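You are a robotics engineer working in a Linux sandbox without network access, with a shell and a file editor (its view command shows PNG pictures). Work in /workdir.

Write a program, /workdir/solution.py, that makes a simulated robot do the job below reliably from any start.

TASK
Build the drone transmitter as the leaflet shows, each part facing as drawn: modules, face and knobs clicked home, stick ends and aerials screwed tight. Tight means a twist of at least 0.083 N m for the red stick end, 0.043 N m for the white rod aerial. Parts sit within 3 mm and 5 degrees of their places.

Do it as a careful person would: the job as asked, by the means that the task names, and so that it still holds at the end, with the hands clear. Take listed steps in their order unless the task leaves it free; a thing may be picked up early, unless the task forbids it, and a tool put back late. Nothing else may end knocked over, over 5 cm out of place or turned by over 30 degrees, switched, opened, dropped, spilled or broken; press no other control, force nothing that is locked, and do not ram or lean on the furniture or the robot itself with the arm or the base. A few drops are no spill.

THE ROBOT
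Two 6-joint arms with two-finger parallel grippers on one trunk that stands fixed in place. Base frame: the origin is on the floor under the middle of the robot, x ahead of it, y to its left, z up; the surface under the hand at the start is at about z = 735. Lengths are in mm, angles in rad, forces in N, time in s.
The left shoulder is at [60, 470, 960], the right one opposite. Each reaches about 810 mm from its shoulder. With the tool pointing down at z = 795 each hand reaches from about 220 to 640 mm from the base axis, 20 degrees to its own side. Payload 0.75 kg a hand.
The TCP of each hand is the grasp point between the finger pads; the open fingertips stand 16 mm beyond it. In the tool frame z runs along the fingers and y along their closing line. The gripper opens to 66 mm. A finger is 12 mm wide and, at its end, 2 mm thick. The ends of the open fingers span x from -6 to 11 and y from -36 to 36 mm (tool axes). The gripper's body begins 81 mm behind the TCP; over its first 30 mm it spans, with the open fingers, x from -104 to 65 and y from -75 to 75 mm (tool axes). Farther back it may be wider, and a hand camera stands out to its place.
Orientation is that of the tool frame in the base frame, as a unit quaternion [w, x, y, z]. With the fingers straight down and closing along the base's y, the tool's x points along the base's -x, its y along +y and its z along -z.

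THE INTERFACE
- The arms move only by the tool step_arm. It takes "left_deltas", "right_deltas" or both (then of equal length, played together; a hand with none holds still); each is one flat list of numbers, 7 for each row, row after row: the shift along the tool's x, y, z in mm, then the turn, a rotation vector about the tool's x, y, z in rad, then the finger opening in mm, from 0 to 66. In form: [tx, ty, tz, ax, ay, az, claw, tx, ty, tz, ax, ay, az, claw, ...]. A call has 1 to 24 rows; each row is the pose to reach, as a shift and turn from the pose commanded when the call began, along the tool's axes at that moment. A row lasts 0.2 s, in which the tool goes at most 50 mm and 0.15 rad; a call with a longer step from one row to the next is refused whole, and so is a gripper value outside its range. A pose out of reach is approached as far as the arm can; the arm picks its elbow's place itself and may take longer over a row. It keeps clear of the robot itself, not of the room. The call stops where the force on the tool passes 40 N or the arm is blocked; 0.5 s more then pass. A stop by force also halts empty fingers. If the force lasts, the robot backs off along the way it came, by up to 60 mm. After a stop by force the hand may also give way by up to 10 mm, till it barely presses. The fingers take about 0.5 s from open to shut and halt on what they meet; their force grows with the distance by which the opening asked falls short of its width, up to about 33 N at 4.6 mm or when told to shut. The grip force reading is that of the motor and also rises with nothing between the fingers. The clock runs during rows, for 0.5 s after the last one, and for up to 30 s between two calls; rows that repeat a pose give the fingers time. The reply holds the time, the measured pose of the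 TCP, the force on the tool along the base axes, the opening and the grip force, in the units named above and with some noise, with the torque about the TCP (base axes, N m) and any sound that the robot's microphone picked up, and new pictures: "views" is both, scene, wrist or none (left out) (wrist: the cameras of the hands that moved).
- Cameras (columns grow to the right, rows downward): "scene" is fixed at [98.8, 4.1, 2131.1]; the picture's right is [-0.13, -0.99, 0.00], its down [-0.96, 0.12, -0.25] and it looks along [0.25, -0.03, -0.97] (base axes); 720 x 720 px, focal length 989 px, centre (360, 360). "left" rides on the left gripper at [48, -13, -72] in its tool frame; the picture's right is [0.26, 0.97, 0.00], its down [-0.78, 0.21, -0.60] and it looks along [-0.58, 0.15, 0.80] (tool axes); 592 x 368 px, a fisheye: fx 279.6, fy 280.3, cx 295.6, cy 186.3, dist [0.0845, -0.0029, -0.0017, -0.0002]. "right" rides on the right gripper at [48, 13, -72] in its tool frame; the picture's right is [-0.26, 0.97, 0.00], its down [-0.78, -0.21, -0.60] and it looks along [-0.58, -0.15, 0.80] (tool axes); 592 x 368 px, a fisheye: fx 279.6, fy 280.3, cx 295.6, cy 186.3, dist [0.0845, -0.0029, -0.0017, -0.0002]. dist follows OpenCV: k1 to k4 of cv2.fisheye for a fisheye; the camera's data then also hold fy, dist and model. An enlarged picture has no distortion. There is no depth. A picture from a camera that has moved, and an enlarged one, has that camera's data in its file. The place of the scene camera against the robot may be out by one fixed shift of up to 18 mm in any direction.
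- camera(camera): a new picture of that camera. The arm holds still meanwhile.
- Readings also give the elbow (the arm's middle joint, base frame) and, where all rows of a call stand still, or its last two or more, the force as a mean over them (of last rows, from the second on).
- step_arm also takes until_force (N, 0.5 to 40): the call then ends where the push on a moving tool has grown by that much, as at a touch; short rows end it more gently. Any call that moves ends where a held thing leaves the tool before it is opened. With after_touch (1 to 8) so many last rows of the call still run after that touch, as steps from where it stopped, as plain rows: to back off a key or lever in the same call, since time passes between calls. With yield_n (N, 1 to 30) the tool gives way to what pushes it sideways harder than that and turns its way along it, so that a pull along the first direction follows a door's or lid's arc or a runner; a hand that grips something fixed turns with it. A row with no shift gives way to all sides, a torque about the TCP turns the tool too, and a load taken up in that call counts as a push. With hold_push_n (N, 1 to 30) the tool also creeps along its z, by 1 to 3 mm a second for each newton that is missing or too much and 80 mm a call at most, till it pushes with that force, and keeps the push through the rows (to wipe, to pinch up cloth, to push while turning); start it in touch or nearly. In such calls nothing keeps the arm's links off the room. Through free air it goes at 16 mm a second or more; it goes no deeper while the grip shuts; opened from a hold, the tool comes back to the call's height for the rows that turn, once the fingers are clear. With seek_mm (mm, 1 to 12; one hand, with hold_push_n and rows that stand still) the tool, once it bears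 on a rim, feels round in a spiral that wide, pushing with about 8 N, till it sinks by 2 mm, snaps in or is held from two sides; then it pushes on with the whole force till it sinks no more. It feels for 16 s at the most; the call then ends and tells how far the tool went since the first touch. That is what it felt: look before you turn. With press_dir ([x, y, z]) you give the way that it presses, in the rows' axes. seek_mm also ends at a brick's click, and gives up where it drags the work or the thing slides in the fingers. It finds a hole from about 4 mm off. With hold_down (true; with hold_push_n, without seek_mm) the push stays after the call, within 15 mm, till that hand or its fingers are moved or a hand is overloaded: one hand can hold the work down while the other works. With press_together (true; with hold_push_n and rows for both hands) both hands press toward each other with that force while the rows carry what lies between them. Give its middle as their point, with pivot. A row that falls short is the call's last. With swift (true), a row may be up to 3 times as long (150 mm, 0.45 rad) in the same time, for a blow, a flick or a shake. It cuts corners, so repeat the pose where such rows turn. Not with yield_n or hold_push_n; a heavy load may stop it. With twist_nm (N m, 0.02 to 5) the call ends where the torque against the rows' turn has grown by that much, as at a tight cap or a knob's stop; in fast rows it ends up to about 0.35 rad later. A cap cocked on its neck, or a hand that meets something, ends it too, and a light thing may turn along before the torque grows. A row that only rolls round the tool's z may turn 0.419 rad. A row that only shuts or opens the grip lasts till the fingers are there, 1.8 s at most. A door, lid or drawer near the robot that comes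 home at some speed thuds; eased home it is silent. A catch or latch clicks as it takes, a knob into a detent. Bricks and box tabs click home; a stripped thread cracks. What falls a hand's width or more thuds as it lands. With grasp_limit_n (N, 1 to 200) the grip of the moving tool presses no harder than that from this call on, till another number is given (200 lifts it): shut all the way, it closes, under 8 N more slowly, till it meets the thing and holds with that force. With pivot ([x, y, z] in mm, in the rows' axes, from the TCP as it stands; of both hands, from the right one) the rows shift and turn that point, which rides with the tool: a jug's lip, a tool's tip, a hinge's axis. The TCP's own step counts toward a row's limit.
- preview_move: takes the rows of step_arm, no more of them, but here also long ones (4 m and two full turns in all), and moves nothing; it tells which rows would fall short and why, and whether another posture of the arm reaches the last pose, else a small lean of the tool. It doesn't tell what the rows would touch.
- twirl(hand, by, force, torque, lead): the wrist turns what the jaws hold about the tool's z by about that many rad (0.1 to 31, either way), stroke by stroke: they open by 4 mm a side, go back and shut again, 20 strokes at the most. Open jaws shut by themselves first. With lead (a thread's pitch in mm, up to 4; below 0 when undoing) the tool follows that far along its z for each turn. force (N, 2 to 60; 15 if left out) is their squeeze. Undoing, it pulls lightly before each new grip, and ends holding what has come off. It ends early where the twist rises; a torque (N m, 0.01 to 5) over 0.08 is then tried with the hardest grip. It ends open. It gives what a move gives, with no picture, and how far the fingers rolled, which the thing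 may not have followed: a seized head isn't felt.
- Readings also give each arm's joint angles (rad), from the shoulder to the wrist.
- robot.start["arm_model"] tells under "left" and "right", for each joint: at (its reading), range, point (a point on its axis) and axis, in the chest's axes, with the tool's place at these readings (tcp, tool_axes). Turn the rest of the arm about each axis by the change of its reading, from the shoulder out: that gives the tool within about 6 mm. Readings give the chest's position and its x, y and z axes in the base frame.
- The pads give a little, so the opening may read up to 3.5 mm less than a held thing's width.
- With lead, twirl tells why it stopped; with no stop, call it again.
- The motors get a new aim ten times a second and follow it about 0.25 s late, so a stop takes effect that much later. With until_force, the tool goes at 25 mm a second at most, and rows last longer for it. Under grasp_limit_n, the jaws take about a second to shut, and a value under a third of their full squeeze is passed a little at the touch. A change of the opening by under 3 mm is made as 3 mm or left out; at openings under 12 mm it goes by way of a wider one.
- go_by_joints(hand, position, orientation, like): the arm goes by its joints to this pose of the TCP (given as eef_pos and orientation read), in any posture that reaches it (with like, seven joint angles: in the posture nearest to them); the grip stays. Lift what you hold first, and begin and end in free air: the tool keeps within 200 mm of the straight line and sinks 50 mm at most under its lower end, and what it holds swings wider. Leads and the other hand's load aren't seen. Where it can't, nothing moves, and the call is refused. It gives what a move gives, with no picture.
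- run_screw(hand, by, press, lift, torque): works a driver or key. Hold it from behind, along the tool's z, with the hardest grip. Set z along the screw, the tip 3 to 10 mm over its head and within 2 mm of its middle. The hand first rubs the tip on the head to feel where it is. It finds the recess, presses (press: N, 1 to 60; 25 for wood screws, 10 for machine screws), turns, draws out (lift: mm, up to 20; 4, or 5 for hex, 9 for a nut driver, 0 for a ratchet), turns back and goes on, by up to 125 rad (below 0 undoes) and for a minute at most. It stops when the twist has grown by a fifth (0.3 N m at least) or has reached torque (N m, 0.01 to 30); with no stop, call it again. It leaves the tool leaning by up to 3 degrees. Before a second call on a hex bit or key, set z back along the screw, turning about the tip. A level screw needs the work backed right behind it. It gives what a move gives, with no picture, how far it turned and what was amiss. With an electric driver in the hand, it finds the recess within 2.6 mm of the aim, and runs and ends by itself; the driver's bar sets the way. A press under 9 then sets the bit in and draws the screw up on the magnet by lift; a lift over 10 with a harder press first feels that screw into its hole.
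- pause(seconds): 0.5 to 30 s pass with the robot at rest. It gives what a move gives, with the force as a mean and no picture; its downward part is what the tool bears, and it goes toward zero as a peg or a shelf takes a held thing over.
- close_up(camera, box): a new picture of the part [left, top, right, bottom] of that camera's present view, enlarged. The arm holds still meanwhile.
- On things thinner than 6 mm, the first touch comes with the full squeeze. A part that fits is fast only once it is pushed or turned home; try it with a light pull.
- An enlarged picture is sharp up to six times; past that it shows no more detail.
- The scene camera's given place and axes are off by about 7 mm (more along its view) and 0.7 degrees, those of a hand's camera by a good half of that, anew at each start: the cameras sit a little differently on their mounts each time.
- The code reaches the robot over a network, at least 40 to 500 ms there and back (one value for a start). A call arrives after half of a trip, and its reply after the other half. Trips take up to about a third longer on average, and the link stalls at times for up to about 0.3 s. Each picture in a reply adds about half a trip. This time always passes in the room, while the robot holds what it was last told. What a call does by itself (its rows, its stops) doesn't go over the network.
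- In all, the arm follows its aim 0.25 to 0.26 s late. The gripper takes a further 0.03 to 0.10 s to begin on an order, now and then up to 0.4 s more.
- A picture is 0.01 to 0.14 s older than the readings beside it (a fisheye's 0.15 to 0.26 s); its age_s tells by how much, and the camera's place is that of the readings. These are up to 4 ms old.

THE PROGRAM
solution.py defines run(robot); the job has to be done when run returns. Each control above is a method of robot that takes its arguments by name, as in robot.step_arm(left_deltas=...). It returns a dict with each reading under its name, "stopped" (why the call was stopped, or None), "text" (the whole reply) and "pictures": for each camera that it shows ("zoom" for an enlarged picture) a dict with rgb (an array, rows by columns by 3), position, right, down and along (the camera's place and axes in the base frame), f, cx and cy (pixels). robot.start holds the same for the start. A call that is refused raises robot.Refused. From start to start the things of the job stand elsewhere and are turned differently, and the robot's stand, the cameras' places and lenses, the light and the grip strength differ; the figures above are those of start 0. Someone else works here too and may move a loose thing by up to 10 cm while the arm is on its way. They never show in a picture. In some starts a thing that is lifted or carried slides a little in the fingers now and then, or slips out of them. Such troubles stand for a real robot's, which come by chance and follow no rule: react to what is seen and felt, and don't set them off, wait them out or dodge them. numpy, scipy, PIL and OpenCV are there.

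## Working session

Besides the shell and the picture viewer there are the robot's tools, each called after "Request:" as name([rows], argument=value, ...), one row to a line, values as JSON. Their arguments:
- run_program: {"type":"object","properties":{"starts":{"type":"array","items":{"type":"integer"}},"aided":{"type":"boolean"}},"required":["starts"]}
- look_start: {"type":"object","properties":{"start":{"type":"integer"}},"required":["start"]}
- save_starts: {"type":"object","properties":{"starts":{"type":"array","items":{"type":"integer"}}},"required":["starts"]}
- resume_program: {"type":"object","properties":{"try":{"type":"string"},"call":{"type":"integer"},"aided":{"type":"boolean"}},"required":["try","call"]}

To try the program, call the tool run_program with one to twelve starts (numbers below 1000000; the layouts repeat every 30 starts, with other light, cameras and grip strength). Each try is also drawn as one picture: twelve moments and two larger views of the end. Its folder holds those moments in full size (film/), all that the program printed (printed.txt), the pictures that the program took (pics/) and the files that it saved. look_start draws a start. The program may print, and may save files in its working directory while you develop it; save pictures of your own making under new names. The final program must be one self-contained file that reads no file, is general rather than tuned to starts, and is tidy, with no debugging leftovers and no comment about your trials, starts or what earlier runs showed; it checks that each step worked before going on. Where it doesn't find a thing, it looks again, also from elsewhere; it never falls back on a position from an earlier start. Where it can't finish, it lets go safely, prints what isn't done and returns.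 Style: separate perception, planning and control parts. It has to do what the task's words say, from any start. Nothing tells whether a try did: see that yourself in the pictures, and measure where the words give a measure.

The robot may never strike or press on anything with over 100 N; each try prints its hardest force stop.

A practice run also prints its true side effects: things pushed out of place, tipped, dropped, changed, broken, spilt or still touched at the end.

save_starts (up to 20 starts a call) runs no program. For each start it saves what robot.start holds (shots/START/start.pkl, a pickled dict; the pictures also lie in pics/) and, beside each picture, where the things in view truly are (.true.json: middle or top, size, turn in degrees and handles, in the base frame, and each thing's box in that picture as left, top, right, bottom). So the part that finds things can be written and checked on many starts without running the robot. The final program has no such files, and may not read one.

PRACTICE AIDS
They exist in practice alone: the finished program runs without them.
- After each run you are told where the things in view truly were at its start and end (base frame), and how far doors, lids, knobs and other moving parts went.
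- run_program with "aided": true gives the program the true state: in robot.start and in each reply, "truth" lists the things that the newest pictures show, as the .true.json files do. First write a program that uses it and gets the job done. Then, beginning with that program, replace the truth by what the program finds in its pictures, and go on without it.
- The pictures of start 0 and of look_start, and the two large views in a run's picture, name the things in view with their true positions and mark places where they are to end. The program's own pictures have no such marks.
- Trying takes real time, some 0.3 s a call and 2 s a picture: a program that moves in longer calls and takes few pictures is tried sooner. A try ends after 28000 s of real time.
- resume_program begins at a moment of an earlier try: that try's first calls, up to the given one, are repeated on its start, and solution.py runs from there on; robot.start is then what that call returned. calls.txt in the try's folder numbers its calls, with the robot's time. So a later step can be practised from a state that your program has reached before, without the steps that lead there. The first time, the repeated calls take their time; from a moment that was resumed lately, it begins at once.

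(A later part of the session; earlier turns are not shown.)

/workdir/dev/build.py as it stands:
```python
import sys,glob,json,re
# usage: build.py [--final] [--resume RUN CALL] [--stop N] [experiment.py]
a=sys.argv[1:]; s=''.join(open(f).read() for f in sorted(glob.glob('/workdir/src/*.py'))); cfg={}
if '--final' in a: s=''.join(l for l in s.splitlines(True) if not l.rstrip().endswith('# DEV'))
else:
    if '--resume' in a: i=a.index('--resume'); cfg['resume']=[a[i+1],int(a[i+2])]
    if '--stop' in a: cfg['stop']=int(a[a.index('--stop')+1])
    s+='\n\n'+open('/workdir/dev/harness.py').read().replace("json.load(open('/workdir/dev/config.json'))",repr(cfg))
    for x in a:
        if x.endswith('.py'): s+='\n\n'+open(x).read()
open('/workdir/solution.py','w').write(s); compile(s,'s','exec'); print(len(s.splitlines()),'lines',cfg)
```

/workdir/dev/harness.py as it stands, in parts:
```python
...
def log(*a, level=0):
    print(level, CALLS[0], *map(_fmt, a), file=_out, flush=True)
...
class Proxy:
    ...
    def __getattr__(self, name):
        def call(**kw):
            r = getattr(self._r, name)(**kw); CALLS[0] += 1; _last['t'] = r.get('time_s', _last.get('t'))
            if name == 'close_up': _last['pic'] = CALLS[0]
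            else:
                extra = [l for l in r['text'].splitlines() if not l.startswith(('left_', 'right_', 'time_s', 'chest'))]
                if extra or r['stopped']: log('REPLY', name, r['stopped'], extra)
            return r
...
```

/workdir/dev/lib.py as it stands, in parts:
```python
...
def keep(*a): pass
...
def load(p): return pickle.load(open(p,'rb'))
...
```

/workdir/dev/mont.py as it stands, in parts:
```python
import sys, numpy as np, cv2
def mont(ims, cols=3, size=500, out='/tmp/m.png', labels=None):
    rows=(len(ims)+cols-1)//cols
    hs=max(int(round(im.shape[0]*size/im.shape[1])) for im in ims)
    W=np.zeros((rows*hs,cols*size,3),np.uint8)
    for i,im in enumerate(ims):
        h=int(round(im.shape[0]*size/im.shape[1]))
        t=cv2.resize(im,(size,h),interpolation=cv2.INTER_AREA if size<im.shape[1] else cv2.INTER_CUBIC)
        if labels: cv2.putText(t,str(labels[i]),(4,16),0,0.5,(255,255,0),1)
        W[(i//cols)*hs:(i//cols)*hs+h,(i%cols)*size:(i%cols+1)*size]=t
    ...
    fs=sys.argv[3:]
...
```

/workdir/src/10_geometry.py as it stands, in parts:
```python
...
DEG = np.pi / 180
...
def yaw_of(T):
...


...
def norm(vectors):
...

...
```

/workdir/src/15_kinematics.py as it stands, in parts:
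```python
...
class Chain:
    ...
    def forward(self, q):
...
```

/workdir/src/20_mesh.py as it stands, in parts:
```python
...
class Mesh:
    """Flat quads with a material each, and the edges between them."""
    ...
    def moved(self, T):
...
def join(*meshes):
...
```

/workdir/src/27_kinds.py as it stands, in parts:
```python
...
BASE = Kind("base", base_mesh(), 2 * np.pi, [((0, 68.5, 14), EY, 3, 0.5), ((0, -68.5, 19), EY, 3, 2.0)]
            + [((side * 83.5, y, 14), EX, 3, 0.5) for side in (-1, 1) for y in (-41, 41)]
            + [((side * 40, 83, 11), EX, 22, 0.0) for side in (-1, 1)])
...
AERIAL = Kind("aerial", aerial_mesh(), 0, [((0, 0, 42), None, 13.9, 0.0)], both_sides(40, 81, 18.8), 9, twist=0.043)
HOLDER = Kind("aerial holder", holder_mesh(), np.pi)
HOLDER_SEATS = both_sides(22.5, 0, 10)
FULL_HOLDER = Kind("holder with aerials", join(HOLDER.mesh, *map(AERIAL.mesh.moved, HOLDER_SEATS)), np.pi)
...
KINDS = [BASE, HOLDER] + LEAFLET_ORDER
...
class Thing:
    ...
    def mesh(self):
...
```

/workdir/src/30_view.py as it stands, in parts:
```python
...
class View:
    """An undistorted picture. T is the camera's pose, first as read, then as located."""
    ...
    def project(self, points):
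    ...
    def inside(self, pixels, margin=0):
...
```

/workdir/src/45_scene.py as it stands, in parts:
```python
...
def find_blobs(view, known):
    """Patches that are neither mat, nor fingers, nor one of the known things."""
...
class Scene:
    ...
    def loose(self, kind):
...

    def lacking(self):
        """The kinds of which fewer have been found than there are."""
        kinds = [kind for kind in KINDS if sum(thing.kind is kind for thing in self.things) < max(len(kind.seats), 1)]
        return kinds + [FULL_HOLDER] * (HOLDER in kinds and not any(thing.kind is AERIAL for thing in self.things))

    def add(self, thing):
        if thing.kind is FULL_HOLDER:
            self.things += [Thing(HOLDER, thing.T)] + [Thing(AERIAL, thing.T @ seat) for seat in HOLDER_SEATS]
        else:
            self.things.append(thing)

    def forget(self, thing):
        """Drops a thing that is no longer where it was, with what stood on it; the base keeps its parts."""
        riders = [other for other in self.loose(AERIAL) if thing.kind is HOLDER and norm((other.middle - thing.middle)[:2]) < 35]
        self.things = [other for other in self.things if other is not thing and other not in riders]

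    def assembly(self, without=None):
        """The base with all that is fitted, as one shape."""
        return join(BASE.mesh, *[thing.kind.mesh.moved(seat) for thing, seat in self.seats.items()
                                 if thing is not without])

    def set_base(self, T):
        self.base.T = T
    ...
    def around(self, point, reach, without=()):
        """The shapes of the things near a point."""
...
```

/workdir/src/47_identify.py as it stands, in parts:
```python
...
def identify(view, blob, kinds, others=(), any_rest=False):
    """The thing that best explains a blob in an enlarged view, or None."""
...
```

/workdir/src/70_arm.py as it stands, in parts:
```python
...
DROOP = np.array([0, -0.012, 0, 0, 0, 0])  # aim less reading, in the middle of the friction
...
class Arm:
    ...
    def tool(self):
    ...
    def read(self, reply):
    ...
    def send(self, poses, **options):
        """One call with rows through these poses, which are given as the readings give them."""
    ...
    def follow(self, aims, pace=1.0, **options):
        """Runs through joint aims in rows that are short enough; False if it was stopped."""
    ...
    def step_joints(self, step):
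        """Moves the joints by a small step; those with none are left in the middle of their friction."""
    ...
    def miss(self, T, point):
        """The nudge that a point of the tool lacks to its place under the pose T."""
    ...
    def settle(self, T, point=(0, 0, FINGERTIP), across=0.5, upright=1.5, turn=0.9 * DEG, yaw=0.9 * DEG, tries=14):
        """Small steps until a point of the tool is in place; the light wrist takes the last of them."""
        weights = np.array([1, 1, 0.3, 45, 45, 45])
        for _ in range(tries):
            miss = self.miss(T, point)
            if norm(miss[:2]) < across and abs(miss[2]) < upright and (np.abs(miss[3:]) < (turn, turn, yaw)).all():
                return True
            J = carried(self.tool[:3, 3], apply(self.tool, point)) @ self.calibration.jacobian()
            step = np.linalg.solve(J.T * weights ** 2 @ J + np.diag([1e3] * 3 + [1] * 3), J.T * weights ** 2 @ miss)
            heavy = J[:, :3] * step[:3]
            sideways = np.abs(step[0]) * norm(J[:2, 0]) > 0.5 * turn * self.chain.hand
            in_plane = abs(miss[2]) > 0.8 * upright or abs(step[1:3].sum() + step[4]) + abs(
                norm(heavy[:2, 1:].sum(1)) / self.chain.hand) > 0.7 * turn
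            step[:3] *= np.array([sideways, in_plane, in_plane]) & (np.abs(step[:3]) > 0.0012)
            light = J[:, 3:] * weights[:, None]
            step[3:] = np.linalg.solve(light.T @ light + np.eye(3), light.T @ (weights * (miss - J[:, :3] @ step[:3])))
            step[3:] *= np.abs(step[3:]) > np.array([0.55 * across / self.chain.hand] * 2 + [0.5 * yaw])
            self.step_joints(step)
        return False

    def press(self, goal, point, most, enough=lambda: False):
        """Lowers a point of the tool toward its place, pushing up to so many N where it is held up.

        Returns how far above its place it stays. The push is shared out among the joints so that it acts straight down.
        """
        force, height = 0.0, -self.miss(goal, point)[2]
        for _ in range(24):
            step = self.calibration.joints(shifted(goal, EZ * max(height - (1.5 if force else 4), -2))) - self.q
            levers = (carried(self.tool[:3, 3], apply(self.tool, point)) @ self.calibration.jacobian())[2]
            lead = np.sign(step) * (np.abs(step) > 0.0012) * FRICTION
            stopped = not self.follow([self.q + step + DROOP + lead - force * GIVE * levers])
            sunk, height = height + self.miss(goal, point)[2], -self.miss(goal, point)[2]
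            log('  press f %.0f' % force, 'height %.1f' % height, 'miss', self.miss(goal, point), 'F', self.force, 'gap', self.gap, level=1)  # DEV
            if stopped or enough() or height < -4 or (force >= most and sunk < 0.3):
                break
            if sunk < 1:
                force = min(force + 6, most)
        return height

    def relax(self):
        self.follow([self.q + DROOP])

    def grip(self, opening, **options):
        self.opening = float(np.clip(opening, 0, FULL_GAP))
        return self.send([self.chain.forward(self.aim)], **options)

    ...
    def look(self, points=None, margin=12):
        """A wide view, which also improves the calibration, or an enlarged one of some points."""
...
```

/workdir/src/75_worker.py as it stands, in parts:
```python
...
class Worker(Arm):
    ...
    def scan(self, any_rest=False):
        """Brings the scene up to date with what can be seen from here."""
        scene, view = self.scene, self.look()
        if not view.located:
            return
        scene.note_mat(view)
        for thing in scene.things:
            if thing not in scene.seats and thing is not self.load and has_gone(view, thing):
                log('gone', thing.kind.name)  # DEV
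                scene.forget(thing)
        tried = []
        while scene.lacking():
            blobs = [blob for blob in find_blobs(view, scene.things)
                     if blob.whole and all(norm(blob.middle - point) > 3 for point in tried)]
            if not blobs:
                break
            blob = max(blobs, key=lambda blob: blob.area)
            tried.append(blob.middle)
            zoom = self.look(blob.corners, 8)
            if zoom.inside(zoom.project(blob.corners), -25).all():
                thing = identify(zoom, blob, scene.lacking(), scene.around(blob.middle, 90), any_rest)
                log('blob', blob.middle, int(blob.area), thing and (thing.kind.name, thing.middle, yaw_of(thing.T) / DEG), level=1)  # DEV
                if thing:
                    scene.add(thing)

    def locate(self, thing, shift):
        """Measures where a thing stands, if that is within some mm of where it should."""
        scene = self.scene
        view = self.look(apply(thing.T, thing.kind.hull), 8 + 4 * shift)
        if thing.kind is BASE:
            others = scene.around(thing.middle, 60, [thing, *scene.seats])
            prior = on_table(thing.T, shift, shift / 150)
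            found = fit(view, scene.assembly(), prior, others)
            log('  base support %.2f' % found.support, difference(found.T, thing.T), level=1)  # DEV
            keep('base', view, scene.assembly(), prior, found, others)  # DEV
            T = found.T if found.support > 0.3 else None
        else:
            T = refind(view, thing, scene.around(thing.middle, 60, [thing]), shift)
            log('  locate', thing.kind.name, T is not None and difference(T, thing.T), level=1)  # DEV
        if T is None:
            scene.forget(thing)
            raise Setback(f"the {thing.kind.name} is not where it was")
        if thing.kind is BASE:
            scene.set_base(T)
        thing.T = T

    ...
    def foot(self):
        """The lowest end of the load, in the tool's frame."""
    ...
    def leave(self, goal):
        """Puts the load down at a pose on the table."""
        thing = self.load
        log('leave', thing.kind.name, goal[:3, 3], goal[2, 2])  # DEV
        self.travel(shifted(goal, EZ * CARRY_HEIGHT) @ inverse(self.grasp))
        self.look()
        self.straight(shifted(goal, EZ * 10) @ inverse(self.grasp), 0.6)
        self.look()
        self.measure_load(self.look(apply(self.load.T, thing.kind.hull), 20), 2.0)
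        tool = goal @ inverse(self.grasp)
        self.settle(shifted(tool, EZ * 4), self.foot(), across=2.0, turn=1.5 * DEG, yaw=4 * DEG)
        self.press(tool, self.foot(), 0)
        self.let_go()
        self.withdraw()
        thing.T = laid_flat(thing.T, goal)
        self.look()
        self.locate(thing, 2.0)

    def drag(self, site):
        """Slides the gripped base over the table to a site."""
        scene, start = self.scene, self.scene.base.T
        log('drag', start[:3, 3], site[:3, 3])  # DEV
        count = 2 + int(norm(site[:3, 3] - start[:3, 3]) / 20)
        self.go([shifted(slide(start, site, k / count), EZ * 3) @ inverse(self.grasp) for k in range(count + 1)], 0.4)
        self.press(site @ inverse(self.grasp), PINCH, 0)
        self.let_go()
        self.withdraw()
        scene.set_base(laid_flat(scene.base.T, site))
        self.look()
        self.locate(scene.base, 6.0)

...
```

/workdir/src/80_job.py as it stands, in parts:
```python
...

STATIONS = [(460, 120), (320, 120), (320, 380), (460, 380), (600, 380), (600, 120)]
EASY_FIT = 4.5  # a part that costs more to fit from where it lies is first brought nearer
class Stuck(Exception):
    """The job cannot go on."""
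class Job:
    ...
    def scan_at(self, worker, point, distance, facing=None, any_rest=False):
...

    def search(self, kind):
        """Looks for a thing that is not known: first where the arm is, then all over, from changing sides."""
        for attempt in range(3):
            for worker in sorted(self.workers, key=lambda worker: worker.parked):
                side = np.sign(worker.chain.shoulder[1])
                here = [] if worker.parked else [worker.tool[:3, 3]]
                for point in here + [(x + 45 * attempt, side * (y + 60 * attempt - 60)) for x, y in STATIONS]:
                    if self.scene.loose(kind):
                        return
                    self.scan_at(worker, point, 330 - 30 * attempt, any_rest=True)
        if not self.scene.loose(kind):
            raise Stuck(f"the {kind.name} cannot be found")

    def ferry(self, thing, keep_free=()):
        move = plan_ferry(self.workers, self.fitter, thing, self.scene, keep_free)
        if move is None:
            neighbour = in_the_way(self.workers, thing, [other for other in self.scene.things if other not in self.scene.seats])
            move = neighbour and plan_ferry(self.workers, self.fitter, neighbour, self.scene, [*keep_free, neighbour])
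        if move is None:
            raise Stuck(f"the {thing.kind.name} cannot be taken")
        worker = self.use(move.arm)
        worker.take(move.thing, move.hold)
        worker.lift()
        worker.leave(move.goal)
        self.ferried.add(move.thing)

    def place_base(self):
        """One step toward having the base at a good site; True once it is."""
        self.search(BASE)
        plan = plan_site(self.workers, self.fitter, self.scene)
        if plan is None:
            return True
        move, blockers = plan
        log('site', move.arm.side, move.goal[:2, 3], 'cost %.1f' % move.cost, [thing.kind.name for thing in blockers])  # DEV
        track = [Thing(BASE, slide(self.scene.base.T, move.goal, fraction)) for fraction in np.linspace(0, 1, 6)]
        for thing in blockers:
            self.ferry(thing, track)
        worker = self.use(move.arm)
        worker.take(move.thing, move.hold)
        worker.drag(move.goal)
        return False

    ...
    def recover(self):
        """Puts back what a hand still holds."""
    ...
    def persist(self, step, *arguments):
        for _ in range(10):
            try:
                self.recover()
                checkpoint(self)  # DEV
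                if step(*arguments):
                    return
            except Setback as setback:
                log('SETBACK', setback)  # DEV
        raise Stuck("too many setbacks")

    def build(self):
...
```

```bash
cd /workdir
grep -v '^2 ' runs/013_start1/log.txt | grep -v blob | cut -c3-190
```

```text
1 REPLY step_arm None ["right joints allow a turn about the tool's z of: [2.967, -2.967]"]
2 REPLY step_arm None ["left joints allow a turn about the tool's z of: [2.967, -2.967]"]
3 REPLY step_arm None ["right joints allow a turn about the tool's z of: [2.618, -3.491]"]
4 mount True [-0.8 4.2 -4.5 | -0.1 0.0 0.0]
5 REPLY step_arm None ["right joints allow a turn about the tool's z of: [2.618, -3.316]"]
14 REPLY step_arm None ["right joints allow a turn about the tool's z of: [2.269, -3.665]"]
21 REPLY step_arm None ["right joints allow a turn about the tool's z of: [2.967, -2.967]"]
25 REPLY step_arm None ["right joints allow a turn about the tool's z of: [3.142, -2.793]"]
27 REPLY step_arm None ["right joints allow a turn about the tool's z of: [3.142, -2.793]"]
29 REPLY step_arm None ["right joints allow a turn about the tool's z of: [1.92, -4.014]"]
31 REPLY step_arm None ["right joints allow a turn about the tool's z of: [2.967, -2.967]"]
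32 REPLY step_arm None ["left joints allow a turn about the tool's z of: [3.84, -2.269]"]
33 mount True [5.0 -0.4 0.4 | -0.0 -0.0 -0.2]
34 REPLY step_arm None ["left joints allow a turn about the tool's z of: [3.84, -2.269]"]
41 REPLY step_arm None ["left joints allow a turn about the tool's z of: [3.665, -2.269]"]
44 REPLY step_arm None ["left joints allow a turn about the tool's z of: [2.967, -2.967]"]
47 REPLY step_arm None ["left joints allow a turn about the tool's z of: [2.793, -3.142]"]
49 REPLY step_arm None ["left joints allow a turn about the tool's z of: [2.793, -3.142]"]
51 REPLY step_arm None ["left joints allow a turn about the tool's z of: [3.665, -2.443]"]
52 lacking ['radio module']
52 CHECKPOINT t 65 cpu 4
52 site right [435.0 -225.0] cost 4.4 ['knob']
53 REPLY step_arm None ["left joints allow a turn about the tool's z of: [2.967, -2.967]"]
53 take right knob [398.9 -301.7 741.7] lean 0 cost 0.0
54 REPLY step_arm None ["right joints allow a turn about the tool's z of: [3.142, -2.967]"]
56   locate knob [0.4 0.4 -0.1 | 0.0 0.1 0.0]
57 REPLY step_arm None ["right joints allow a turn about the tool's z of: [3.142, -2.967]"]
59   locate knob [-0.1 0.1 0.2 | 0.0 0.0 -0.0]
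60 REPLY step_arm None ["right joints allow a turn about the tool's z of: [3.142, -2.967]"]
61 REPLY step_arm None ["right joints allow a turn about the tool's z of: [3.142, -2.967]"]
62 REPLY step_arm None ["right joints allow a turn about the tool's z of: [3.142, -2.967]"]
63 REPLY step_arm None ["right joints allow a turn about the tool's z of: [3.142, -2.967]"]
64 REPLY step_arm None ["right joints allow a turn about the tool's z of: [3.142, -2.967]"]
65 REPLY step_arm None ["right joints allow a turn about the tool's z of: [3.142, -2.967]"]
65   at grip [-0.3 -0.6 -0.2 | 0.1 0.1 -0.4]
66 REPLY step_arm None ["right joints allow a turn about the tool's z of: [3.142, -2.967]"]
66   gap 15.9 of 17.4 [-1.6 -1.9 -1.1 | -0.1 0.3 -0.4]
67 REPLY step_arm None ["right joints allow a turn about the tool's z of: [3.142, -2.967]"]
68 REPLY step_arm None ["right joints allow a turn about the tool's z of: [3.142, -2.967]"]
69   load support 0.67 [-0.1 -0.3 0.0 | 0.1 0.2 -0.0]
69 leave knob [422.5 -477.5 735.0] 1.00
70 REPLY step_arm None ["right joints allow a turn about the tool's z of: [3.665, -2.443]"]
72 REPLY step_arm None ["right joints allow a turn about the tool's z of: [3.665, -2.443]"]
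74   load support 0.61 [-0.1 -0.0 0.1 | -0.0 -0.1 0.0]
75 REPLY step_arm None ["right joints allow a turn about the tool's z of: [3.665, -2.443]"]
76 REPLY step_arm None ["right joints allow a turn about the tool's z of: [3.665, -2.443]"]
77 REPLY step_arm None ["right joints allow a turn about the tool's z of: [3.665, -2.443]"]
77   press f 0 height -1.2 miss [0.3 -0.9 1.2 | 0.2 -0.3 -0.4] F [-0.5 -0.4 4.2] gap 15.90
78 REPLY step_arm None ["right joints allow a turn about the tool's z of: [3.665, -2.443]"]
78   press f 0 height -1.3 miss [0.1 -1.0 1.3 | -0.1 -0.2 -0.2] F [-1.4 -0.3 3.5] gap 15.90
79 REPLY step_arm None ["right joints allow a turn about the tool's z of: [3.665, -2.443]"]
80 REPLY step_arm None ["right joints allow a turn about the tool's z of: [3.665, -2.443]"]
81 REPLY step_arm None ["right joints allow a turn about the tool's z of: [3.665, -2.443]"]
82 REPLY step_arm None ["right joints allow a turn about the tool's z of: [3.665, -2.443]"]
84   locate knob [-0.3 -0.1 -1.2 | -0.0 0.1 -0.0]
84 take right base [518.8 -116.7 748.2] lean 0 cost 0.1
85 REPLY step_arm None ["right joints allow a turn about the tool's z of: [4.538, -1.571]"]
87   base support 0.71 [-0.0 0.3 0.4 | -0.1 0.0 0.0]
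88 REPLY step_arm None ["right joints allow a turn about the tool's z of: [4.538, -1.571]"]
90   base support 0.75 [-0.0 -0.0 0.1 | -0.0 0.0 0.0]
91 REPLY step_arm None ["right joints allow a turn about the tool's z of: [4.363, -1.571]"]
92 REPLY step_arm None ["right joints allow a turn about the tool's z of: [4.363, -1.571]"]
93 REPLY step_arm None ["right joints allow a turn about the tool's z of: [4.363, -1.571]"]
94 REPLY step_arm None ["right joints allow a turn about the tool's z of: [4.363, -1.571]"]
95 REPLY step_arm None ["right joints allow a turn about the tool's z of: [4.363, -1.571]"]
96 REPLY step_arm None ["right joints allow a turn about the tool's z of: [4.363, -1.571]"]
97 REPLY step_arm None ["right joints allow a turn about the tool's z of: [4.363, -1.571]"]
98 REPLY step_arm None ["right joints allow a turn about the tool's z of: [4.363, -1.571]"]
99 REPLY step_arm None ["right joints allow a turn about the tool's z of: [4.538, -1.571]"]
100 REPLY step_arm None ["right joints allow a turn about the tool's z of: [4.538, -1.571]"]
101 REPLY step_arm None ["right joints allow a turn about the tool's z of: [4.538, -1.571]"]
101   at grip [-0.5 0.1 -0.4 | 0.2 0.2 -0.5]
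102 REPLY step_arm None ["right joints allow a turn about the tool's z of: [4.538, -1.571]"]
102   gap 21.4 of 22.0 [-0.2 0.4 -0.1 | 0.2 0.2 -0.5]
102 drag [525.3 -124.6 734.8] [435.0 -225.0 735.0]
103 REPLY step_arm None ["right joints allow a turn about the tool's z of: [4.538, -1.571]"]
104 REPLY step_arm None ["right joints allow a turn about the tool's z of: [4.538, -1.571]"]
104   press f 0 height 1.0 miss [-1.1 -1.2 -1.0 | -0.5 0.5 0.1] F [-2.8 -3.9 2.0] gap 21.40
105 REPLY step_arm None ["right joints allow a turn about the tool's z of: [4.538, -1.571]"]
106 REPLY step_arm None ["right joints allow a turn about the tool's z of: [4.538, -1.571]"]
107 REPLY step_arm None ["right joints allow a turn about the tool's z of: [4.538, -1.571]"]
108 REPLY step_arm None ["right joints allow a turn about the tool's z of: [4.538, -1.571]"]
110   base support 0.71 [-0.8 -0.4 -0.3 | -0.1 -0.1 -0.5]
110 CHECKPOINT t 135 cpu 6
110 CHECKPOINT t 135 cpu 6
111 REPLY step_arm None ["right joints allow a turn about the tool's z of: [3.142, -2.967]"]
112 REPLY step_arm None ["right joints allow a turn about the tool's z of: [2.967, -2.967]"]
112 take left battery [370.2 193.5 745.6] lean 10 cost 0.2
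113 REPLY step_arm None ["left joints allow a turn about the tool's z of: [1.571, -4.363]"]
115   locate battery [-0.4 0.2 0.8 | -0.0 0.1 0.2]
116 REPLY step_arm None ["left joints allow a turn about the tool's z of: [1.571, -4.363]"]
118   locate battery [0.2 0.0 0.6 | 0.1 0.0 -0.0]
119 REPLY step_arm None ["left joints allow a turn about the tool's z of: [1.571, -4.363]"]
120 REPLY step_arm None ["left joints allow a turn about the tool's z of: [1.571, -4.363]"]
121 REPLY step_arm None ["left joints allow a turn about the tool's z of: [1.571, -4.363]"]
122 REPLY step_arm None ["left joints allow a turn about the tool's z of: [1.571, -4.363]"]
123 REPLY step_arm None ["left joints allow a turn about the tool's z of: [1.571, -4.363]"]
124 REPLY step_arm None ["left joints allow a turn about the tool's z of: [1.571, -4.363]"]
124   at grip [-0.1 0.2 -0.7 | 0.6 -0.1 0.3]
125 REPLY step_arm None ["left joints allow a turn about the tool's z of: [1.571, -4.363]"]
125   gap 29.1 of 30.0 [-0.2 0.2 -0.4 | 0.6 -0.1 0.3]
126 REPLY step_arm None ["left joints allow a turn about the tool's z of: [1.571, -4.363]"]
127 REPLY step_arm None ["left joints allow a turn about the tool's z of: [1.571, -4.363]"]
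128   load support 0.63 [-0.6 0.0 0.3 | 0.1 -0.0 -0.2]
128 leave battery [342.5 -17.5 735.0] 1.00
129 REPLY step_arm stopped in row 5 (left hand): the held thing left the tool; the commanded pose is now the measured one ["left joints allow a turn about the tool's z of: [1.92, -4.014]",
129 SETBACK the battery slipped out
129 CHECKPOINT t 166 cpu 7
130 REPLY step_arm None ["left joints allow a turn about the tool's z of: [2.443, -3.491]"]
133 REPLY step_arm None ["left joints allow a turn about the tool's z of: [2.443, -3.491]"]
136 REPLY step_arm None ["left joints allow a turn about the tool's z of: [2.443, -3.491]"]
138 REPLY step_arm None ["left joints allow a turn about the tool's z of: [2.443, -3.491]"]
140 REPLY step_arm None ["left joints allow a turn about the tool's z of: [2.443, -3.491]"]
142 take left battery [351.5 185.2 746.9] lean 20 cost 0.5
143 REPLY step_arm None ["left joints allow a turn about the tool's z of: [1.92, -4.014]"]
145   locate battery [0.4 -0.4 -0.0 | -0.3 -0.0 -0.0]
146 REPLY step_arm None ["left joints allow a turn about the tool's z of: [1.92, -4.189]"]
148   locate battery [0.0 0.0 0.2 | -0.3 0.0 -0.1]
149 REPLY step_arm None ["left joints allow a turn about the tool's z of: [1.92, -4.189]"]
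150 REPLY step_arm None ["left joints allow a turn about the tool's z of: [1.745, -4.189]"]
151 REPLY step_arm None ["left joints allow a turn about the tool's z of: [1.745, -4.189]"]
152 REPLY step_arm None ["left joints allow a turn about the tool's z of: [1.745, -4.189]"]
153 REPLY step_arm None ["left joints allow a turn about the tool's z of: [1.745, -4.189]"]
153   at grip [0.3 0.5 -0.5 | 0.5 -0.7 -1.1]
154 REPLY step_arm None ["left joints allow a turn about the tool's z of: [1.745, -4.189]"]
154   gap 29.1 of 30.0 [-2.0 1.7 -1.1 | 0.8 -0.1 -1.2]
155 REPLY step_arm None ["left joints allow a turn about the tool's z of: [1.92, -4.189]"]
156 REPLY step_arm None ["left joints allow a turn about the tool's z of: [1.92, -4.014]"]
157   load support 0.67 [-1.4 0.2 0.7 | 0.2 -0.2 1.1]
157 leave battery [402.5 -57.5 735.0] 1.00
158 REPLY step_arm None ["left joints allow a turn about the tool's z of: [2.967, -2.967]"]
160 REPLY step_arm None ["left joints allow a turn about the tool's z of: [2.967, -2.967]"]
162   load support 0.65 [-0.2 -0.0 0.2 | 0.2 -0.6 0.1]
163 REPLY step_arm None ["left joints allow a turn about the tool's z of: [2.967, -2.967]"]
164 REPLY step_arm None ["left joints allow a turn about the tool's z of: [2.967, -2.967]"]
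165 REPLY step_arm None ["left joints allow a turn about the tool's z of: [2.967, -2.967]"]
166 REPLY step_arm None ["left joints allow a turn about the tool's z of: [2.967, -3.142]"]
167 REPLY step_arm None ["left joints allow a turn about the tool's z of: [2.967, -3.142]"]
168 REPLY step_arm None ["left joints allow a turn about the tool's z of: [2.967, -3.142]"]
169 REPLY step_arm None ["left joints allow a turn about the tool's z of: [2.967, -2.967]"]
169   press f 0 height 5.2 miss [-1.5 1.2 -5.2 | 0.3 0.5 0.1] F [-3.2 6.6 0.7] gap 29.10
170 REPLY step_arm None ["left joints allow a turn about the tool's z of: [2.967, -2.967]"]
171 REPLY step_arm None ["left joints allow a turn about the tool's z of: [2.967, -2.967]"]
172 REPLY step_arm None ["left joints allow a turn about the tool's z of: [2.967, -2.967]"]
173 REPLY step_arm None ["left joints allow a turn about the tool's z of: [2.967, -2.967]"]
175   locate battery [-0.9 2.1 -0.0 | -0.1 -0.1 3.1]
175 CHECKPOINT t 222 cpu 9
176 REPLY step_arm None ["left joints allow a turn about the tool's z of: [2.967, -2.967]"]
176 take right battery [402.9 -56.3 746.8] lean 0 cost 1.7
177 REPLY step_arm None ["right joints allow a turn about the tool's z of: [2.618, -3.316]"]
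179   locate battery [-0.7 -0.0 0.1 | -0.0 -0.0 -0.0]
180 REPLY step_arm None ["right joints allow a turn about the tool's z of: [2.618, -3.316]"]
182   locate battery [0.3 0.3 0.4 | 0.2 -0.1 0.0]
183 REPLY step_arm None ["right joints allow a turn about the tool's z of: [2.618, -3.316]"]
184 REPLY step_arm None ["right joints allow a turn about the tool's z of: [2.618, -3.316]"]
185 REPLY step_arm None ["right joints allow a turn about the tool's z of: [2.618, -3.316]"]
186 REPLY step_arm None ["right joints allow a turn about the tool's z of: [2.618, -3.316]"]
186   at grip [0.2 -0.4 -0.4 | 0.4 0.4 -0.6]
187 REPLY step_arm None ["right joints allow a turn about the tool's z of: [2.618, -3.316]"]
187   gap 57.2 of 58.0 [0.5 -0.1 -0.2 | 0.6 0.4 -0.7]
188 REPLY step_arm None ["right joints allow a turn about the tool's z of: [2.618, -3.316]"]
189 REPLY step_arm None ["right joints allow a turn about the tool's z of: [2.618, -3.316]"]
190   load support 0.55 [-0.5 0.2 -0.3 | -0.8 -0.3 0.6]
190 insert battery [0.0 -47.0 6.0] cost 0.2
191 REPLY step_arm None ["right joints allow a turn about the tool's z of: [4.712, -1.222]"]
193   base support 0.73 [0.4 0.0 0.7 | 0.1 0.1 0.2]
194 REPLY step_arm None ["right joints allow a turn about the tool's z of: [4.712, -1.222]"]
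196 REPLY step_arm None ["right joints allow a turn about the tool's z of: [4.712, -1.222]"]
197 REPLY step_arm None ["right joints allow a turn about the tool's z of: [4.712, -1.222]"]
198 REPLY step_arm None ["right joints allow a turn about the tool's z of: [4.712, -1.222]"]
199 REPLY step_arm None ["right joints allow a turn about the tool's z of: [4.712, -1.222]"]
200 REPLY step_arm None ["right joints allow a turn about the tool's z of: [4.712, -1.222]"]
201 REPLY step_arm None ["right joints allow a turn about the tool's z of: [4.712, -1.222]"]
202 REPLY step_arm None ["right joints allow a turn about the tool's z of: [4.712, -1.222]"]
203 REPLY step_arm None ["right joints allow a turn about the tool's z of: [4.712, -1.222]"]
204 REPLY step_arm None ["right joints allow a turn about the tool's z of: [4.712, -1.222]"]
205 REPLY step_arm None ["right joints allow a turn about the tool's z of: [4.712, -1.222]"]
206 REPLY step_arm None ["right joints allow a turn about the tool's z of: [4.712, -1.222]"]
207 REPLY step_arm None ["right joints allow a turn about the tool's z of: [4.712, -1.222]"]
208 REPLY step_arm None ["right joints allow a turn about the tool's z of: [4.712, -1.222]"]
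209 REPLY step_arm None ["right joints allow a turn about the tool's z of: [4.712, -1.222]"]
210   load support 0.64 [0.1 -0.0 -0.2 | 0.2 -0.0 0.1]
210   base support 0.69 [-0.2 -0.4 -0.5 | 0.0 0.0 -0.0]
210   align [-0.1 -1.6 -0.2 | -0.4 0.4 0.0]
211 REPLY step_arm None ["right joints allow a turn about the tool's z of: [4.712, -1.222]"]
212   load support 0.62 [-0.0 -0.1 0.0 | 0.2 0.0 0.1]
212   base support 0.67 [-0.6 -0.2 -0.5 | 0.0 0.0 0.1]
212   align [0.9 1.4 0.7 | 0.3 0.3 -0.0]
213 REPLY step_arm None ["right joints allow a turn about the tool's z of: [4.712, -1.222]"]
214 REPLY step_arm None ["right joints allow a turn about the tool's z of: [4.712, -1.222]"]
215 REPLY step_arm None ["right joints allow a turn about the tool's z of: [4.712, -1.222]"]
216 REPLY step_arm None ["right joints allow a turn about the tool's z of: [4.712, -1.222]"]
217 REPLY step_arm None ["right joints allow a turn about the tool's z of: [4.712, -1.222]"]
218 REPLY step_arm None ["right joints allow a turn about the tool's z of: [4.712, -1.222]"]
219 REPLY step_arm None ["right joints allow a turn about the tool's z of: [4.712, -1.222]"]
220 REPLY step_arm None ["right joints allow a turn about the tool's z of: [4.887, -1.222]"]
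221 REPLY step_arm None ["right joints allow a turn about the tool's z of: [4.712, -1.222]"]
222 REPLY step_arm None ["right joints allow a turn about the tool's z of: [4.712, -1.222]"]
223 REPLY step_arm None ["right joints allow a turn about the tool's z of: [4.712, -1.222]"]
224 REPLY step_arm None ["right joints allow a turn about the tool's z of: [4.712, -1.222]"]
225 REPLY step_arm None ["right joints allow a turn about the tool's z of: [4.887, -1.222]"]
226 REPLY step_arm None ["right joints allow a turn about the tool's z of: [4.887, -1.222]"]
227   load support 0.64 [0.1 0.1 -0.1 | -0.1 0.1 -0.1]
227   base support 0.68 [0.5 0.3 0.8 | -0.0 0.0 -0.0]
227   align [-0.3 -0.2 1.9 | -0.4 0.2 -0.2]
228 REPLY step_arm None ["right joints allow a turn about the tool's z of: [4.712, -1.222]"]
228   press f 0 height 6.0 miss [0.2 0.1 -6.0 | -0.3 -0.0 -0.2] F [-5.4 -3.4 2.8] gap 57.20
229 REPLY step_arm None ["right joints allow a turn about the tool's z of: [4.712, -1.222]"]
229   press f 0 height 3.9 miss [-0.2 -0.3 -3.9 | -0.3 0.1 -0.2] F [-2.8 -1.9 2.2] gap 57.20
230 REPLY step_arm None ["right joints allow a turn about the tool's z of: [4.712, -1.222]"]
230   press f 0 height 0.4 miss [0.1 -0.3 -0.4 | -0.3 -0.0 -0.2] F [-3.5 -2.6 2.3] gap 57.20
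231 REPLY step_arm None ["right joints allow a turn about the tool's z of: [4.712, -1.222]"]
231   press f 0 height 0.1 miss [-0.6 -0.4 -0.1 | -0.1 0.2 -0.1] F [-1.6 -1.6 10.2] gap 57.20
232 REPLY step_arm None ["right joints allow a turn about the tool's z of: [4.712, -1.222]"]
232   press f 6 height 0.1 miss [-0.6 -0.4 -0.1 | -0.0 0.3 -0.0] F [-0.6 -1.4 11.0] gap 57.20
233 REPLY step_arm None ["right joints allow a turn about the tool's z of: [4.712, -1.222]"]
234 REPLY step_arm None ["right joints allow a turn about the tool's z of: [4.712, -1.222]"]
235 REPLY step_arm None ["right joints allow a turn about the tool's z of: [4.712, -1.222]"]
236 REPLY step_arm None ["right joints allow a turn about the tool's z of: [4.712, -1.222]"]
238   base support 0.72 [0.1 0.1 -0.4 | -0.1 -0.0 0.1]
239 inspect battery support 0.69 0.74 [0.7 -0.7 -0.0 | -2.0 -1.1 -0.1]
239 CHECKPOINT t 294 cpu 9
239 STUCK dev stop
239 END t 294 cpu 9
```

```bash
cd /workdir; python3 - <<'E'
p='dev/harness.py'; s=open(p).read()
s=s.replace("('left_', 'right_', 'time_s', 'chest')","('left', 'right', 'time_s', 'chest', 'stopped')")
open(p,'w').write(s)
p='src/70_arm.py'; s=open(p).read()
s=s.replace("""            self.step_joints(step)
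        return False""","""            before = self.q  # DEV
            self.step_joints(step)
            log('    settle', miss, 'step', 1000 * step[None], 'got', 1000 * (self.q - before)[None], level=3)  # DEV
        return False""")
s=s.replace("""        force, height = 0.0, -self.miss(goal, point)[2]
""","""        force, stalls, height = 0.0, 0, -self.miss(goal, point)[2]
""")
s=s.replace("""            if stopped or enough() or height < -4 or (force >= most and sunk < 0.3):
                break
""","""            stalls = stalls + 1 if force >= most and sunk < 0.3 else 0
            if stopped or enough() or height < -4 or stalls > (height > 1):
                break
""")
s=s.replace("""    def relax(self):
        self.follow([self.q + DROOP])

""","""    def relax(self):
        self.follow([self.q + DROOP])

""")
s=s.replace("""        return self.send([self.chain.forward(self.aim)], **options)""","""        return self.send([self.chain.forward(self.q + DROOP)], **options)""")
open(p,'w').write(s)
p='src/75_worker.py'; s=open(p).read()
s=s.replace("self.press(tool, self.foot(), 0)","self.press(tool, self.foot(), 2)").replace("PINCH, 0)","PINCH, 2)")
a=s.index("        tried = []"); b=s.index("    def locate")
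s=s[:a]+'''        tried = []
        while True:
            blobs = [blob for blob in find_blobs(view, scene.things) if blob.whole and scene.expected(blob.middle)
                     and all(norm(blob.middle - point) > 3 for point in tried)]
            if not blobs:
                break
            blob = max(blobs, key=lambda blob: blob.area)
            tried.append(blob.middle)
            zoom = self.look(blob.corners, 8)
            if zoom.inside(zoom.project(blob.corners), -25).all():
                thing = identify(zoom, blob, scene.expected(blob.middle), scene.around(blob.middle, 90), any_rest)
                log('blob', blob.middle, int(blob.area), thing and (thing.kind.name, thing.middle, yaw_of(thing.T) / DEG), level=1)  # DEV
                if thing:
                    scene.add(thing)

'''+s[b:]
open(p,'w').write(s)
p='src/45_scene.py'; s=open(p).read()
a=s.index("    def lacking"); b=s.index("    def forget")
s=s[:a]+'''    def lacking(self):
        """The kinds of which fewer have been found than there are."""
        return [kind for kind in KINDS if sum(thing.kind is kind for thing in self.things) < max(len(kind.seats), 1)]

    def expected(self, point):
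        """The kinds that may turn up at a point: those that are lacking, and those that may have been moved there."""
        near = [thing.kind for thing in self.things if thing not in self.seats and thing.kind.radius < 60
                and norm((thing.middle - point)[:2]) < 125]
        kinds = [kind for kind in KINDS if kind in near + self.lacking()]
        return kinds + [FULL_HOLDER] * (HOLDER in kinds and not any(thing.kind is AERIAL for thing in self.seats))

    def add(self, thing):
        """Takes in a thing; if its kind is complete, it stands for the nearest one of them."""
        if thing.kind is FULL_HOLDER:
            self.things = [other for other in self.things if other.kind not in (HOLDER, AERIAL)]
            self.things += [Thing(HOLDER, thing.T)] + [Thing(AERIAL, thing.T @ seat) for seat in HOLDER_SEATS]
        elif thing.kind in self.lacking():
            self.things.append(thing)
        else:
            min(self.loose(thing.kind), key=lambda other: norm(other.middle - thing.middle)).T = thing.T

'''+s[b:]
open(p,'w').write(s)
p='src/80_job.py'; s=open(p).read()
s=s.replace("STATIONS = [(460, 120), (320, 120), (320, 380), (460, 380), (600, 380), (600, 120)]","STATIONS = [(460, 120), (370, 0), (320, 160), (320, 380), (460, 380), (600, 380), (600, 120)]")
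a=s.index("    def search"); b=s.index("    def ferry")
s=s[:a]+'''    def search(self):
        """Looks for the things that are not known: first where the arm is, then all over, from changing places."""
        for attempt in range(3):
            for worker in sorted(self.workers, key=lambda worker: worker.parked):
                side = np.sign(worker.chain.shoulder[1])
                here = [] if worker.parked else [worker.tool[:3, 3]]
                stations = [np.array([x + 45 * attempt, side * (y + 60 * attempt - 60)]) for x, y in STATIONS]
                for point in here + sorted(stations, key=lambda point: norm(point - worker.tool[:2, 3])):
                    if not self.scene.lacking():
                        return
                    self.scan_at(worker, point, 330 - 30 * attempt, any_rest=True)
        if self.scene.lacking():
            raise Stuck(f"the {self.scene.lacking()[0].name} cannot be found")

'''+s[b:]
s=s.replace("        self.search(BASE)\n        self.search(kind)\n","").replace("        self.search(BASE)\n","")
s=s.replace("""                self.recover()
""","""                self.recover()
                self.search()
""")
open(p,'w').write(s)
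E
cat > dev/lg <<'E'
#!/bin/bash
# lg RUN maxlevel [from] [to]
awk -v L=$2 -v A=${3:-0} -v B=${4:-99999} '($1 ~ /^[0-9]$/ && $1<=L && $2>=A && $2<=B) || $1 !~ /^[0-9]$/' /workdir/runs/$1/log.txt | cut -c3-${W:-170}
E
chmod +x dev/lg; python3 dev/build.py
```

```text
2294 lines {}
```

Request:
run_program(starts=[1])

```text
start 1: the program ran to its end; ended at 1389 s after 1130 calls; force stops 0; side effects: none; picture: runs/014_start1/film.png
truly, at the start (base frame, mm): grey transmitter base middle [513.0, -116.0, 749.0], turned 38.0 degrees; green transmitter board middle [543.0, 370.0, 743.0], turned -74.0 degrees; teal transmitter battery middle [365.0, 193.0, 747.0], turned -105.0 degrees; control stick unit middle [510.0, 98.0, 762.0], turned -161.0 degrees; orange toggle switch unit middle [323.0, 54.0, 761.0], turned -162.0 degrees; silver vibration motor middle [423.0, 354.0, 748.0], turned -155.0 degrees; control stick unit middle [614.0, 57.0, 762.0], turned -167.0 degrees; orange toggle switch unit middle [328.0, -86.0, 761.0], turned 97.0 degrees; silver vibration motor middle [450.0, 46.0, 748.0], turned 32.0 degrees; blue display module middle [642.0, 240.0, 744.0], turned 129.0 degrees; silver radio module middle [345.0, 4.0, 744.0], turned -174.0 degrees; cream transmitter face middle [532.0, -380.0, 751.0], turned 103.0 degrees; red stick end middle [371.0, 40.0, 741.0], turned -25.0 degrees; yellow-topped knob middle [394.0, -301.0, 742.0], turned -176.0 degrees; white rod aerial middle [379.0, -373.0, 793.0], turned -121.0 degrees; red stick end middle [304.0, -171.0, 741.0], turned 172.0 degrees
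truly, at the end (base frame, mm): grey transmitter base middle [422.0, -216.0, 749.0], turned 39.0 degrees; green transmitter board middle [419.0, -213.0, 749.0], turned 39.0 degrees; teal transmitter battery middle [458.0, -260.0, 753.0], turned 39.0 degrees; control stick unit middle [463.0, -184.0, 768.0], turned -141.0 degrees; orange toggle switch unit middle [439.0, -149.0, 767.0], turned 38.0 degrees; silver vibration motor middle [499.0, -221.0, 754.0], turned -162.0 degrees; control stick unit middle [383.0, -250.0, 768.0], turned 39.0 degrees; orange toggle switch unit middle [353.0, -220.0, 767.0], turned 39.0 degrees; silver vibration motor middle [412.0, -292.0, 754.0], turned -22.0 degrees; blue display module middle [431.0, -227.0, 760.0], turned 40.0 degrees; silver radio module middle [407.0, -198.0, 759.0], turned -140.0 degrees; cream transmitter face middle [531.0, -381.0, 751.0], turned 103.0 degrees; red stick end middle [371.0, 40.0, 741.0], turned -25.0 degrees; yellow-topped knob middle [420.0, -476.0, 742.0], turned -175.0 degrees; white rod aerial middle [379.0, -373.0, 793.0], turned -121.0 degrees; red stick end middle [304.0, -171.0, 741.0], turned 172.0 degrees
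stuck the base cannot be found
```

```bash
cd /workdir; dev/lg 014_start1 0 | grep -v CHECK | head -90; tail -1 runs/014_start1/log.txt
```

```text
4 mount True [-0.8 4.2 -4.5 | -0.1 0.0 0.0]
38 mount True [5.0 -0.4 0.1 | 0.1 0.1 -0.2]
57 lacking []
57 site right [435.0 -225.0] cost 4.4 ['knob']
58 take right knob [398.9 -301.8 741.9] lean 0 cost 0.0
75 leave knob [422.5 -477.5 735.0] 1.00
92 take right base [518.8 -116.5 748.5] lean 0 cost 0.1
105 drag [525.2 -124.9 735.0] [435.0 -225.0 735.0]
116 take left battery [370.8 194.0 745.7] lean 20 cost 0.6
131 leave battery [402.5 -57.5 735.0] 1.00
147 take right battery [406.3 -55.4 746.8] lean 0 cost 1.7
160 insert battery [0.0 -47.0 6.0] cost 0.2
195 inspect battery support 0.71 0.70 [0.7 -0.3 0.2 | -1.5 -1.0 -0.5]
196 take left board [548.1 370.0 742.3] lean 30 cost 1.1
213 leave board [422.5 -57.5 735.0] 1.00
236 take right board [426.3 -57.7 742.3] lean 0 cost 2.6
256 insert board [0.0 14.0 6.0] cost 0.0
286 inspect board support 0.71 0.66 [0.3 0.2 -0.1 | -0.1 -0.1 -0.1]
286 take right radio module [350.4 3.8 743.5] lean 0 cost 0.2
307 insert radio module [0.0 33.0 15.9] cost 0.0
327 REPLY step_arm None ['heard: snap']
337 inspect radio module support 0.57 0.76 [-0.2 0.5 0.7 | -0.1 -0.3 0.3]
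338 take left display module [649.1 239.8 743.0] lean 30 cost 0.8
353 leave display module [382.5 -37.5 735.0] 1.00
374 take right display module [384.1 -39.4 744.1] lean 0 cost 0.2
394 insert display module [0.0 -4.0 15.9] cost 1.0
411 REPLY step_arm None ['heard: snap']
419 inspect display module support 0.54 0.63 [-0.2 0.2 -0.8 | 0.3 1.2 -0.2]
419 take right motor [455.0 44.8 748.4] lean 20 cost 3.4
447 insert motor [-56.0 -43.0 6.0] cost 1.8
483 inspect motor support 0.68 0.70 [-0.0 0.5 0.6 | -0.1 0.0 0.0]
484 take left motor [428.0 352.7 748.4] lean 10 cost 0.1
513 leave motor [322.5 -17.5 735.0] 1.00
533 take right motor [321.7 -11.1 747.7] lean 0 cost 0.0
554 insert motor [56.0 -43.0 6.0] cost 0.0
584 inspect motor support 0.62 0.71 [-0.0 0.0 0.9 | -0.1 -0.4 -0.0]
584 take right toggle switch [333.6 -86.1 760.4] lean 0 cost 0.0
606 insert toggle switch [-56.0 51.0 6.0] cost 1.0
629 inspect toggle switch support 0.62 0.60 [-0.4 0.7 1.4 | 0.4 0.2 0.1]
629 take right toggle switch [328.0 53.5 760.5] lean 10 cost 1.2
652 insert toggle switch [56.0 51.0 6.0] cost 4.6
693 inspect toggle switch support 0.61 0.73 [0.9 0.7 -0.1 | 0.6 -0.7 -1.2]
694 take left stick unit [514.6 97.7 763.1] lean 20 cost 0.7
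718 leave stick unit [362.5 -37.5 735.0] 1.00
736 take right stick unit [363.9 -37.3 763.0] lean 10 cost 2.4
760 insert stick unit [-52.0 8.0 6.0] cost 4.5
761 REPLY step_arm stopped in row 6 (right hand): the held thing left the tool; the commanded pose is now the measured one []
761 SETBACK the stick unit slipped out
765 take left stick unit [616.7 56.6 763.6] lean 40 cost 4.2
785 leave stick unit [422.5 -57.5 735.0] 1.00
803 take right stick unit [424.7 -56.6 762.8] lean 10 cost 1.9
821 insert stick unit [-52.0 8.0 6.0] cost 1.5
865 inspect stick unit support 0.54 0.76 [0.1 0.4 1.9 | 0.4 -0.0 -0.1]
865 take right stick unit [323.4 -76.8 753.6] lean 0 cost 0.3
879 leave stick unit [369.4 -37.5 754.8] 0.00
897 take left stick unit [347.4 -33.9 755.5] lean 40 cost 2.0
917 leave stick unit [342.5 -37.5 735.0] 1.00
934 take right stick unit [343.3 -39.5 763.0] lean 0 cost 1.1
949 insert stick unit [52.0 8.0 6.0] cost 4.0
974 inspect stick unit support 0.55 0.68 [0.1 0.3 1.3 | 0.3 -0.4 0.2]
974 take right face [536.6 -380.0 751.6] lean 0 cost 0.1
992 insert face [0.0 0.0 20.0] cost 0.0
995 SETBACK the base is not where it was
995 leave face [537.1 -379.8 735.1] 1.00
1130 STUCK the base cannot be found
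1130 END t 1388 cpu 28
0 1130 END t 1388 cpu 28
```

```bash
cd /workdir; cat >> dev/lib.py <<'E'
NAMES={k.name:k for k in KINDS+[FULL_HOLDER]}
def keeps(run):
    f=open(f'/workdir/runs/{run}/keep.pkl','rb'); out=[]
    try:
        while True: e=pickle.load(f); e['run']=run; out.append(e)
    except Exception: return out
def pic(run,call):
    p=glob.glob(f'/workdir/runs/{run}/pics/{call:03d}_zoom.png')[0]; j=json.load(open(p[:-3]+'json')); return cv2.imread(p)[...,::-1].copy(),j
def KV(e,off=0):
    rgb,j=pic(e['run'],e['call']-off); T=e['T']
    v=View(dict(rgb=rgb,f=j.get('f',j.get('focal')),cx=j['cx'],cy=j['cy'],position=T[:3,3],right=T[:3,0],down=T[:3,1],along=T[:3,2]),e['mat'])
    v.hand=Mesh(e['hand'].astype(float),None,None,None,None); return v
def KM(e):
    w=e['what']
    return NAMES[w].mesh if isinstance(w,str) else join(BASE.mesh,*[NAMES[n].mesh.moved(T) for n,T in w])
E
cat runs/014_start1/pics/995_zoom.json | head -c 600; echo; dev/lg 014_start1 1 974 1000; python3 dev/mont.py 3 560 runs/014_start1/pics/{992,994,995}_zoom.png
```

```text
974 inspect stick unit support 0.55 0.68 [0.1 0.3 1.3 | 0.3 -0.4 0.2]
974 CHECKPOINT t 1162 cpu 23
974 take right face [536.6 -380.0 751.6] lean 0 cost 0.1
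977   locate face [0.4 0.1 -0.1 | -0.0 0.1 0.0]
980   locate face [0.0 0.1 -0.1 | 0.0 0.0 -0.1]
988   at grip [-0.3 0.0 -0.3 | 0.5 0.1 -0.5]
989   gap 23.2 of 23.6 [-0.7 0.1 -0.3 | 0.7 0.2 -0.8]
992   load support 0.78 [-0.2 -0.1 -0.7 | 0.1 -0.1 0.6]
992 insert face [0.0 0.0 20.0] cost 0.0
995   base support 0.00 [0.0 0.0 0.0 | 0.0 0.0 0.0]
995 SETBACK the base is not where it was
995 leave face [537.1 -379.8 735.1] 1.00
1000   load support 0.64 [-0.0 -0.0 -0.1 | -0.0 -0.1 -0.0]cat: runs/014_start1/pics/995_zoom.json: No such file or directory
[ WARN:0@0.016] global loadsave.cpp:275 findDecoder imread_('runs/014_start1/pics/994_zoom.png'): can't open/read file: check file path/integrity
Traceback (most recent call last):
  File "/workdir/dev/mont.py", line 15, in <module>
    mont([cv2.imread(f)[...,::-1] for f in fs],cols,size,labels=[f.split('/')[-1][:-4] for f in fs])
          ~~~~~~~~~~~~~^^^^^^^^^^
TypeError: 'NoneType' object is not subscriptable
```

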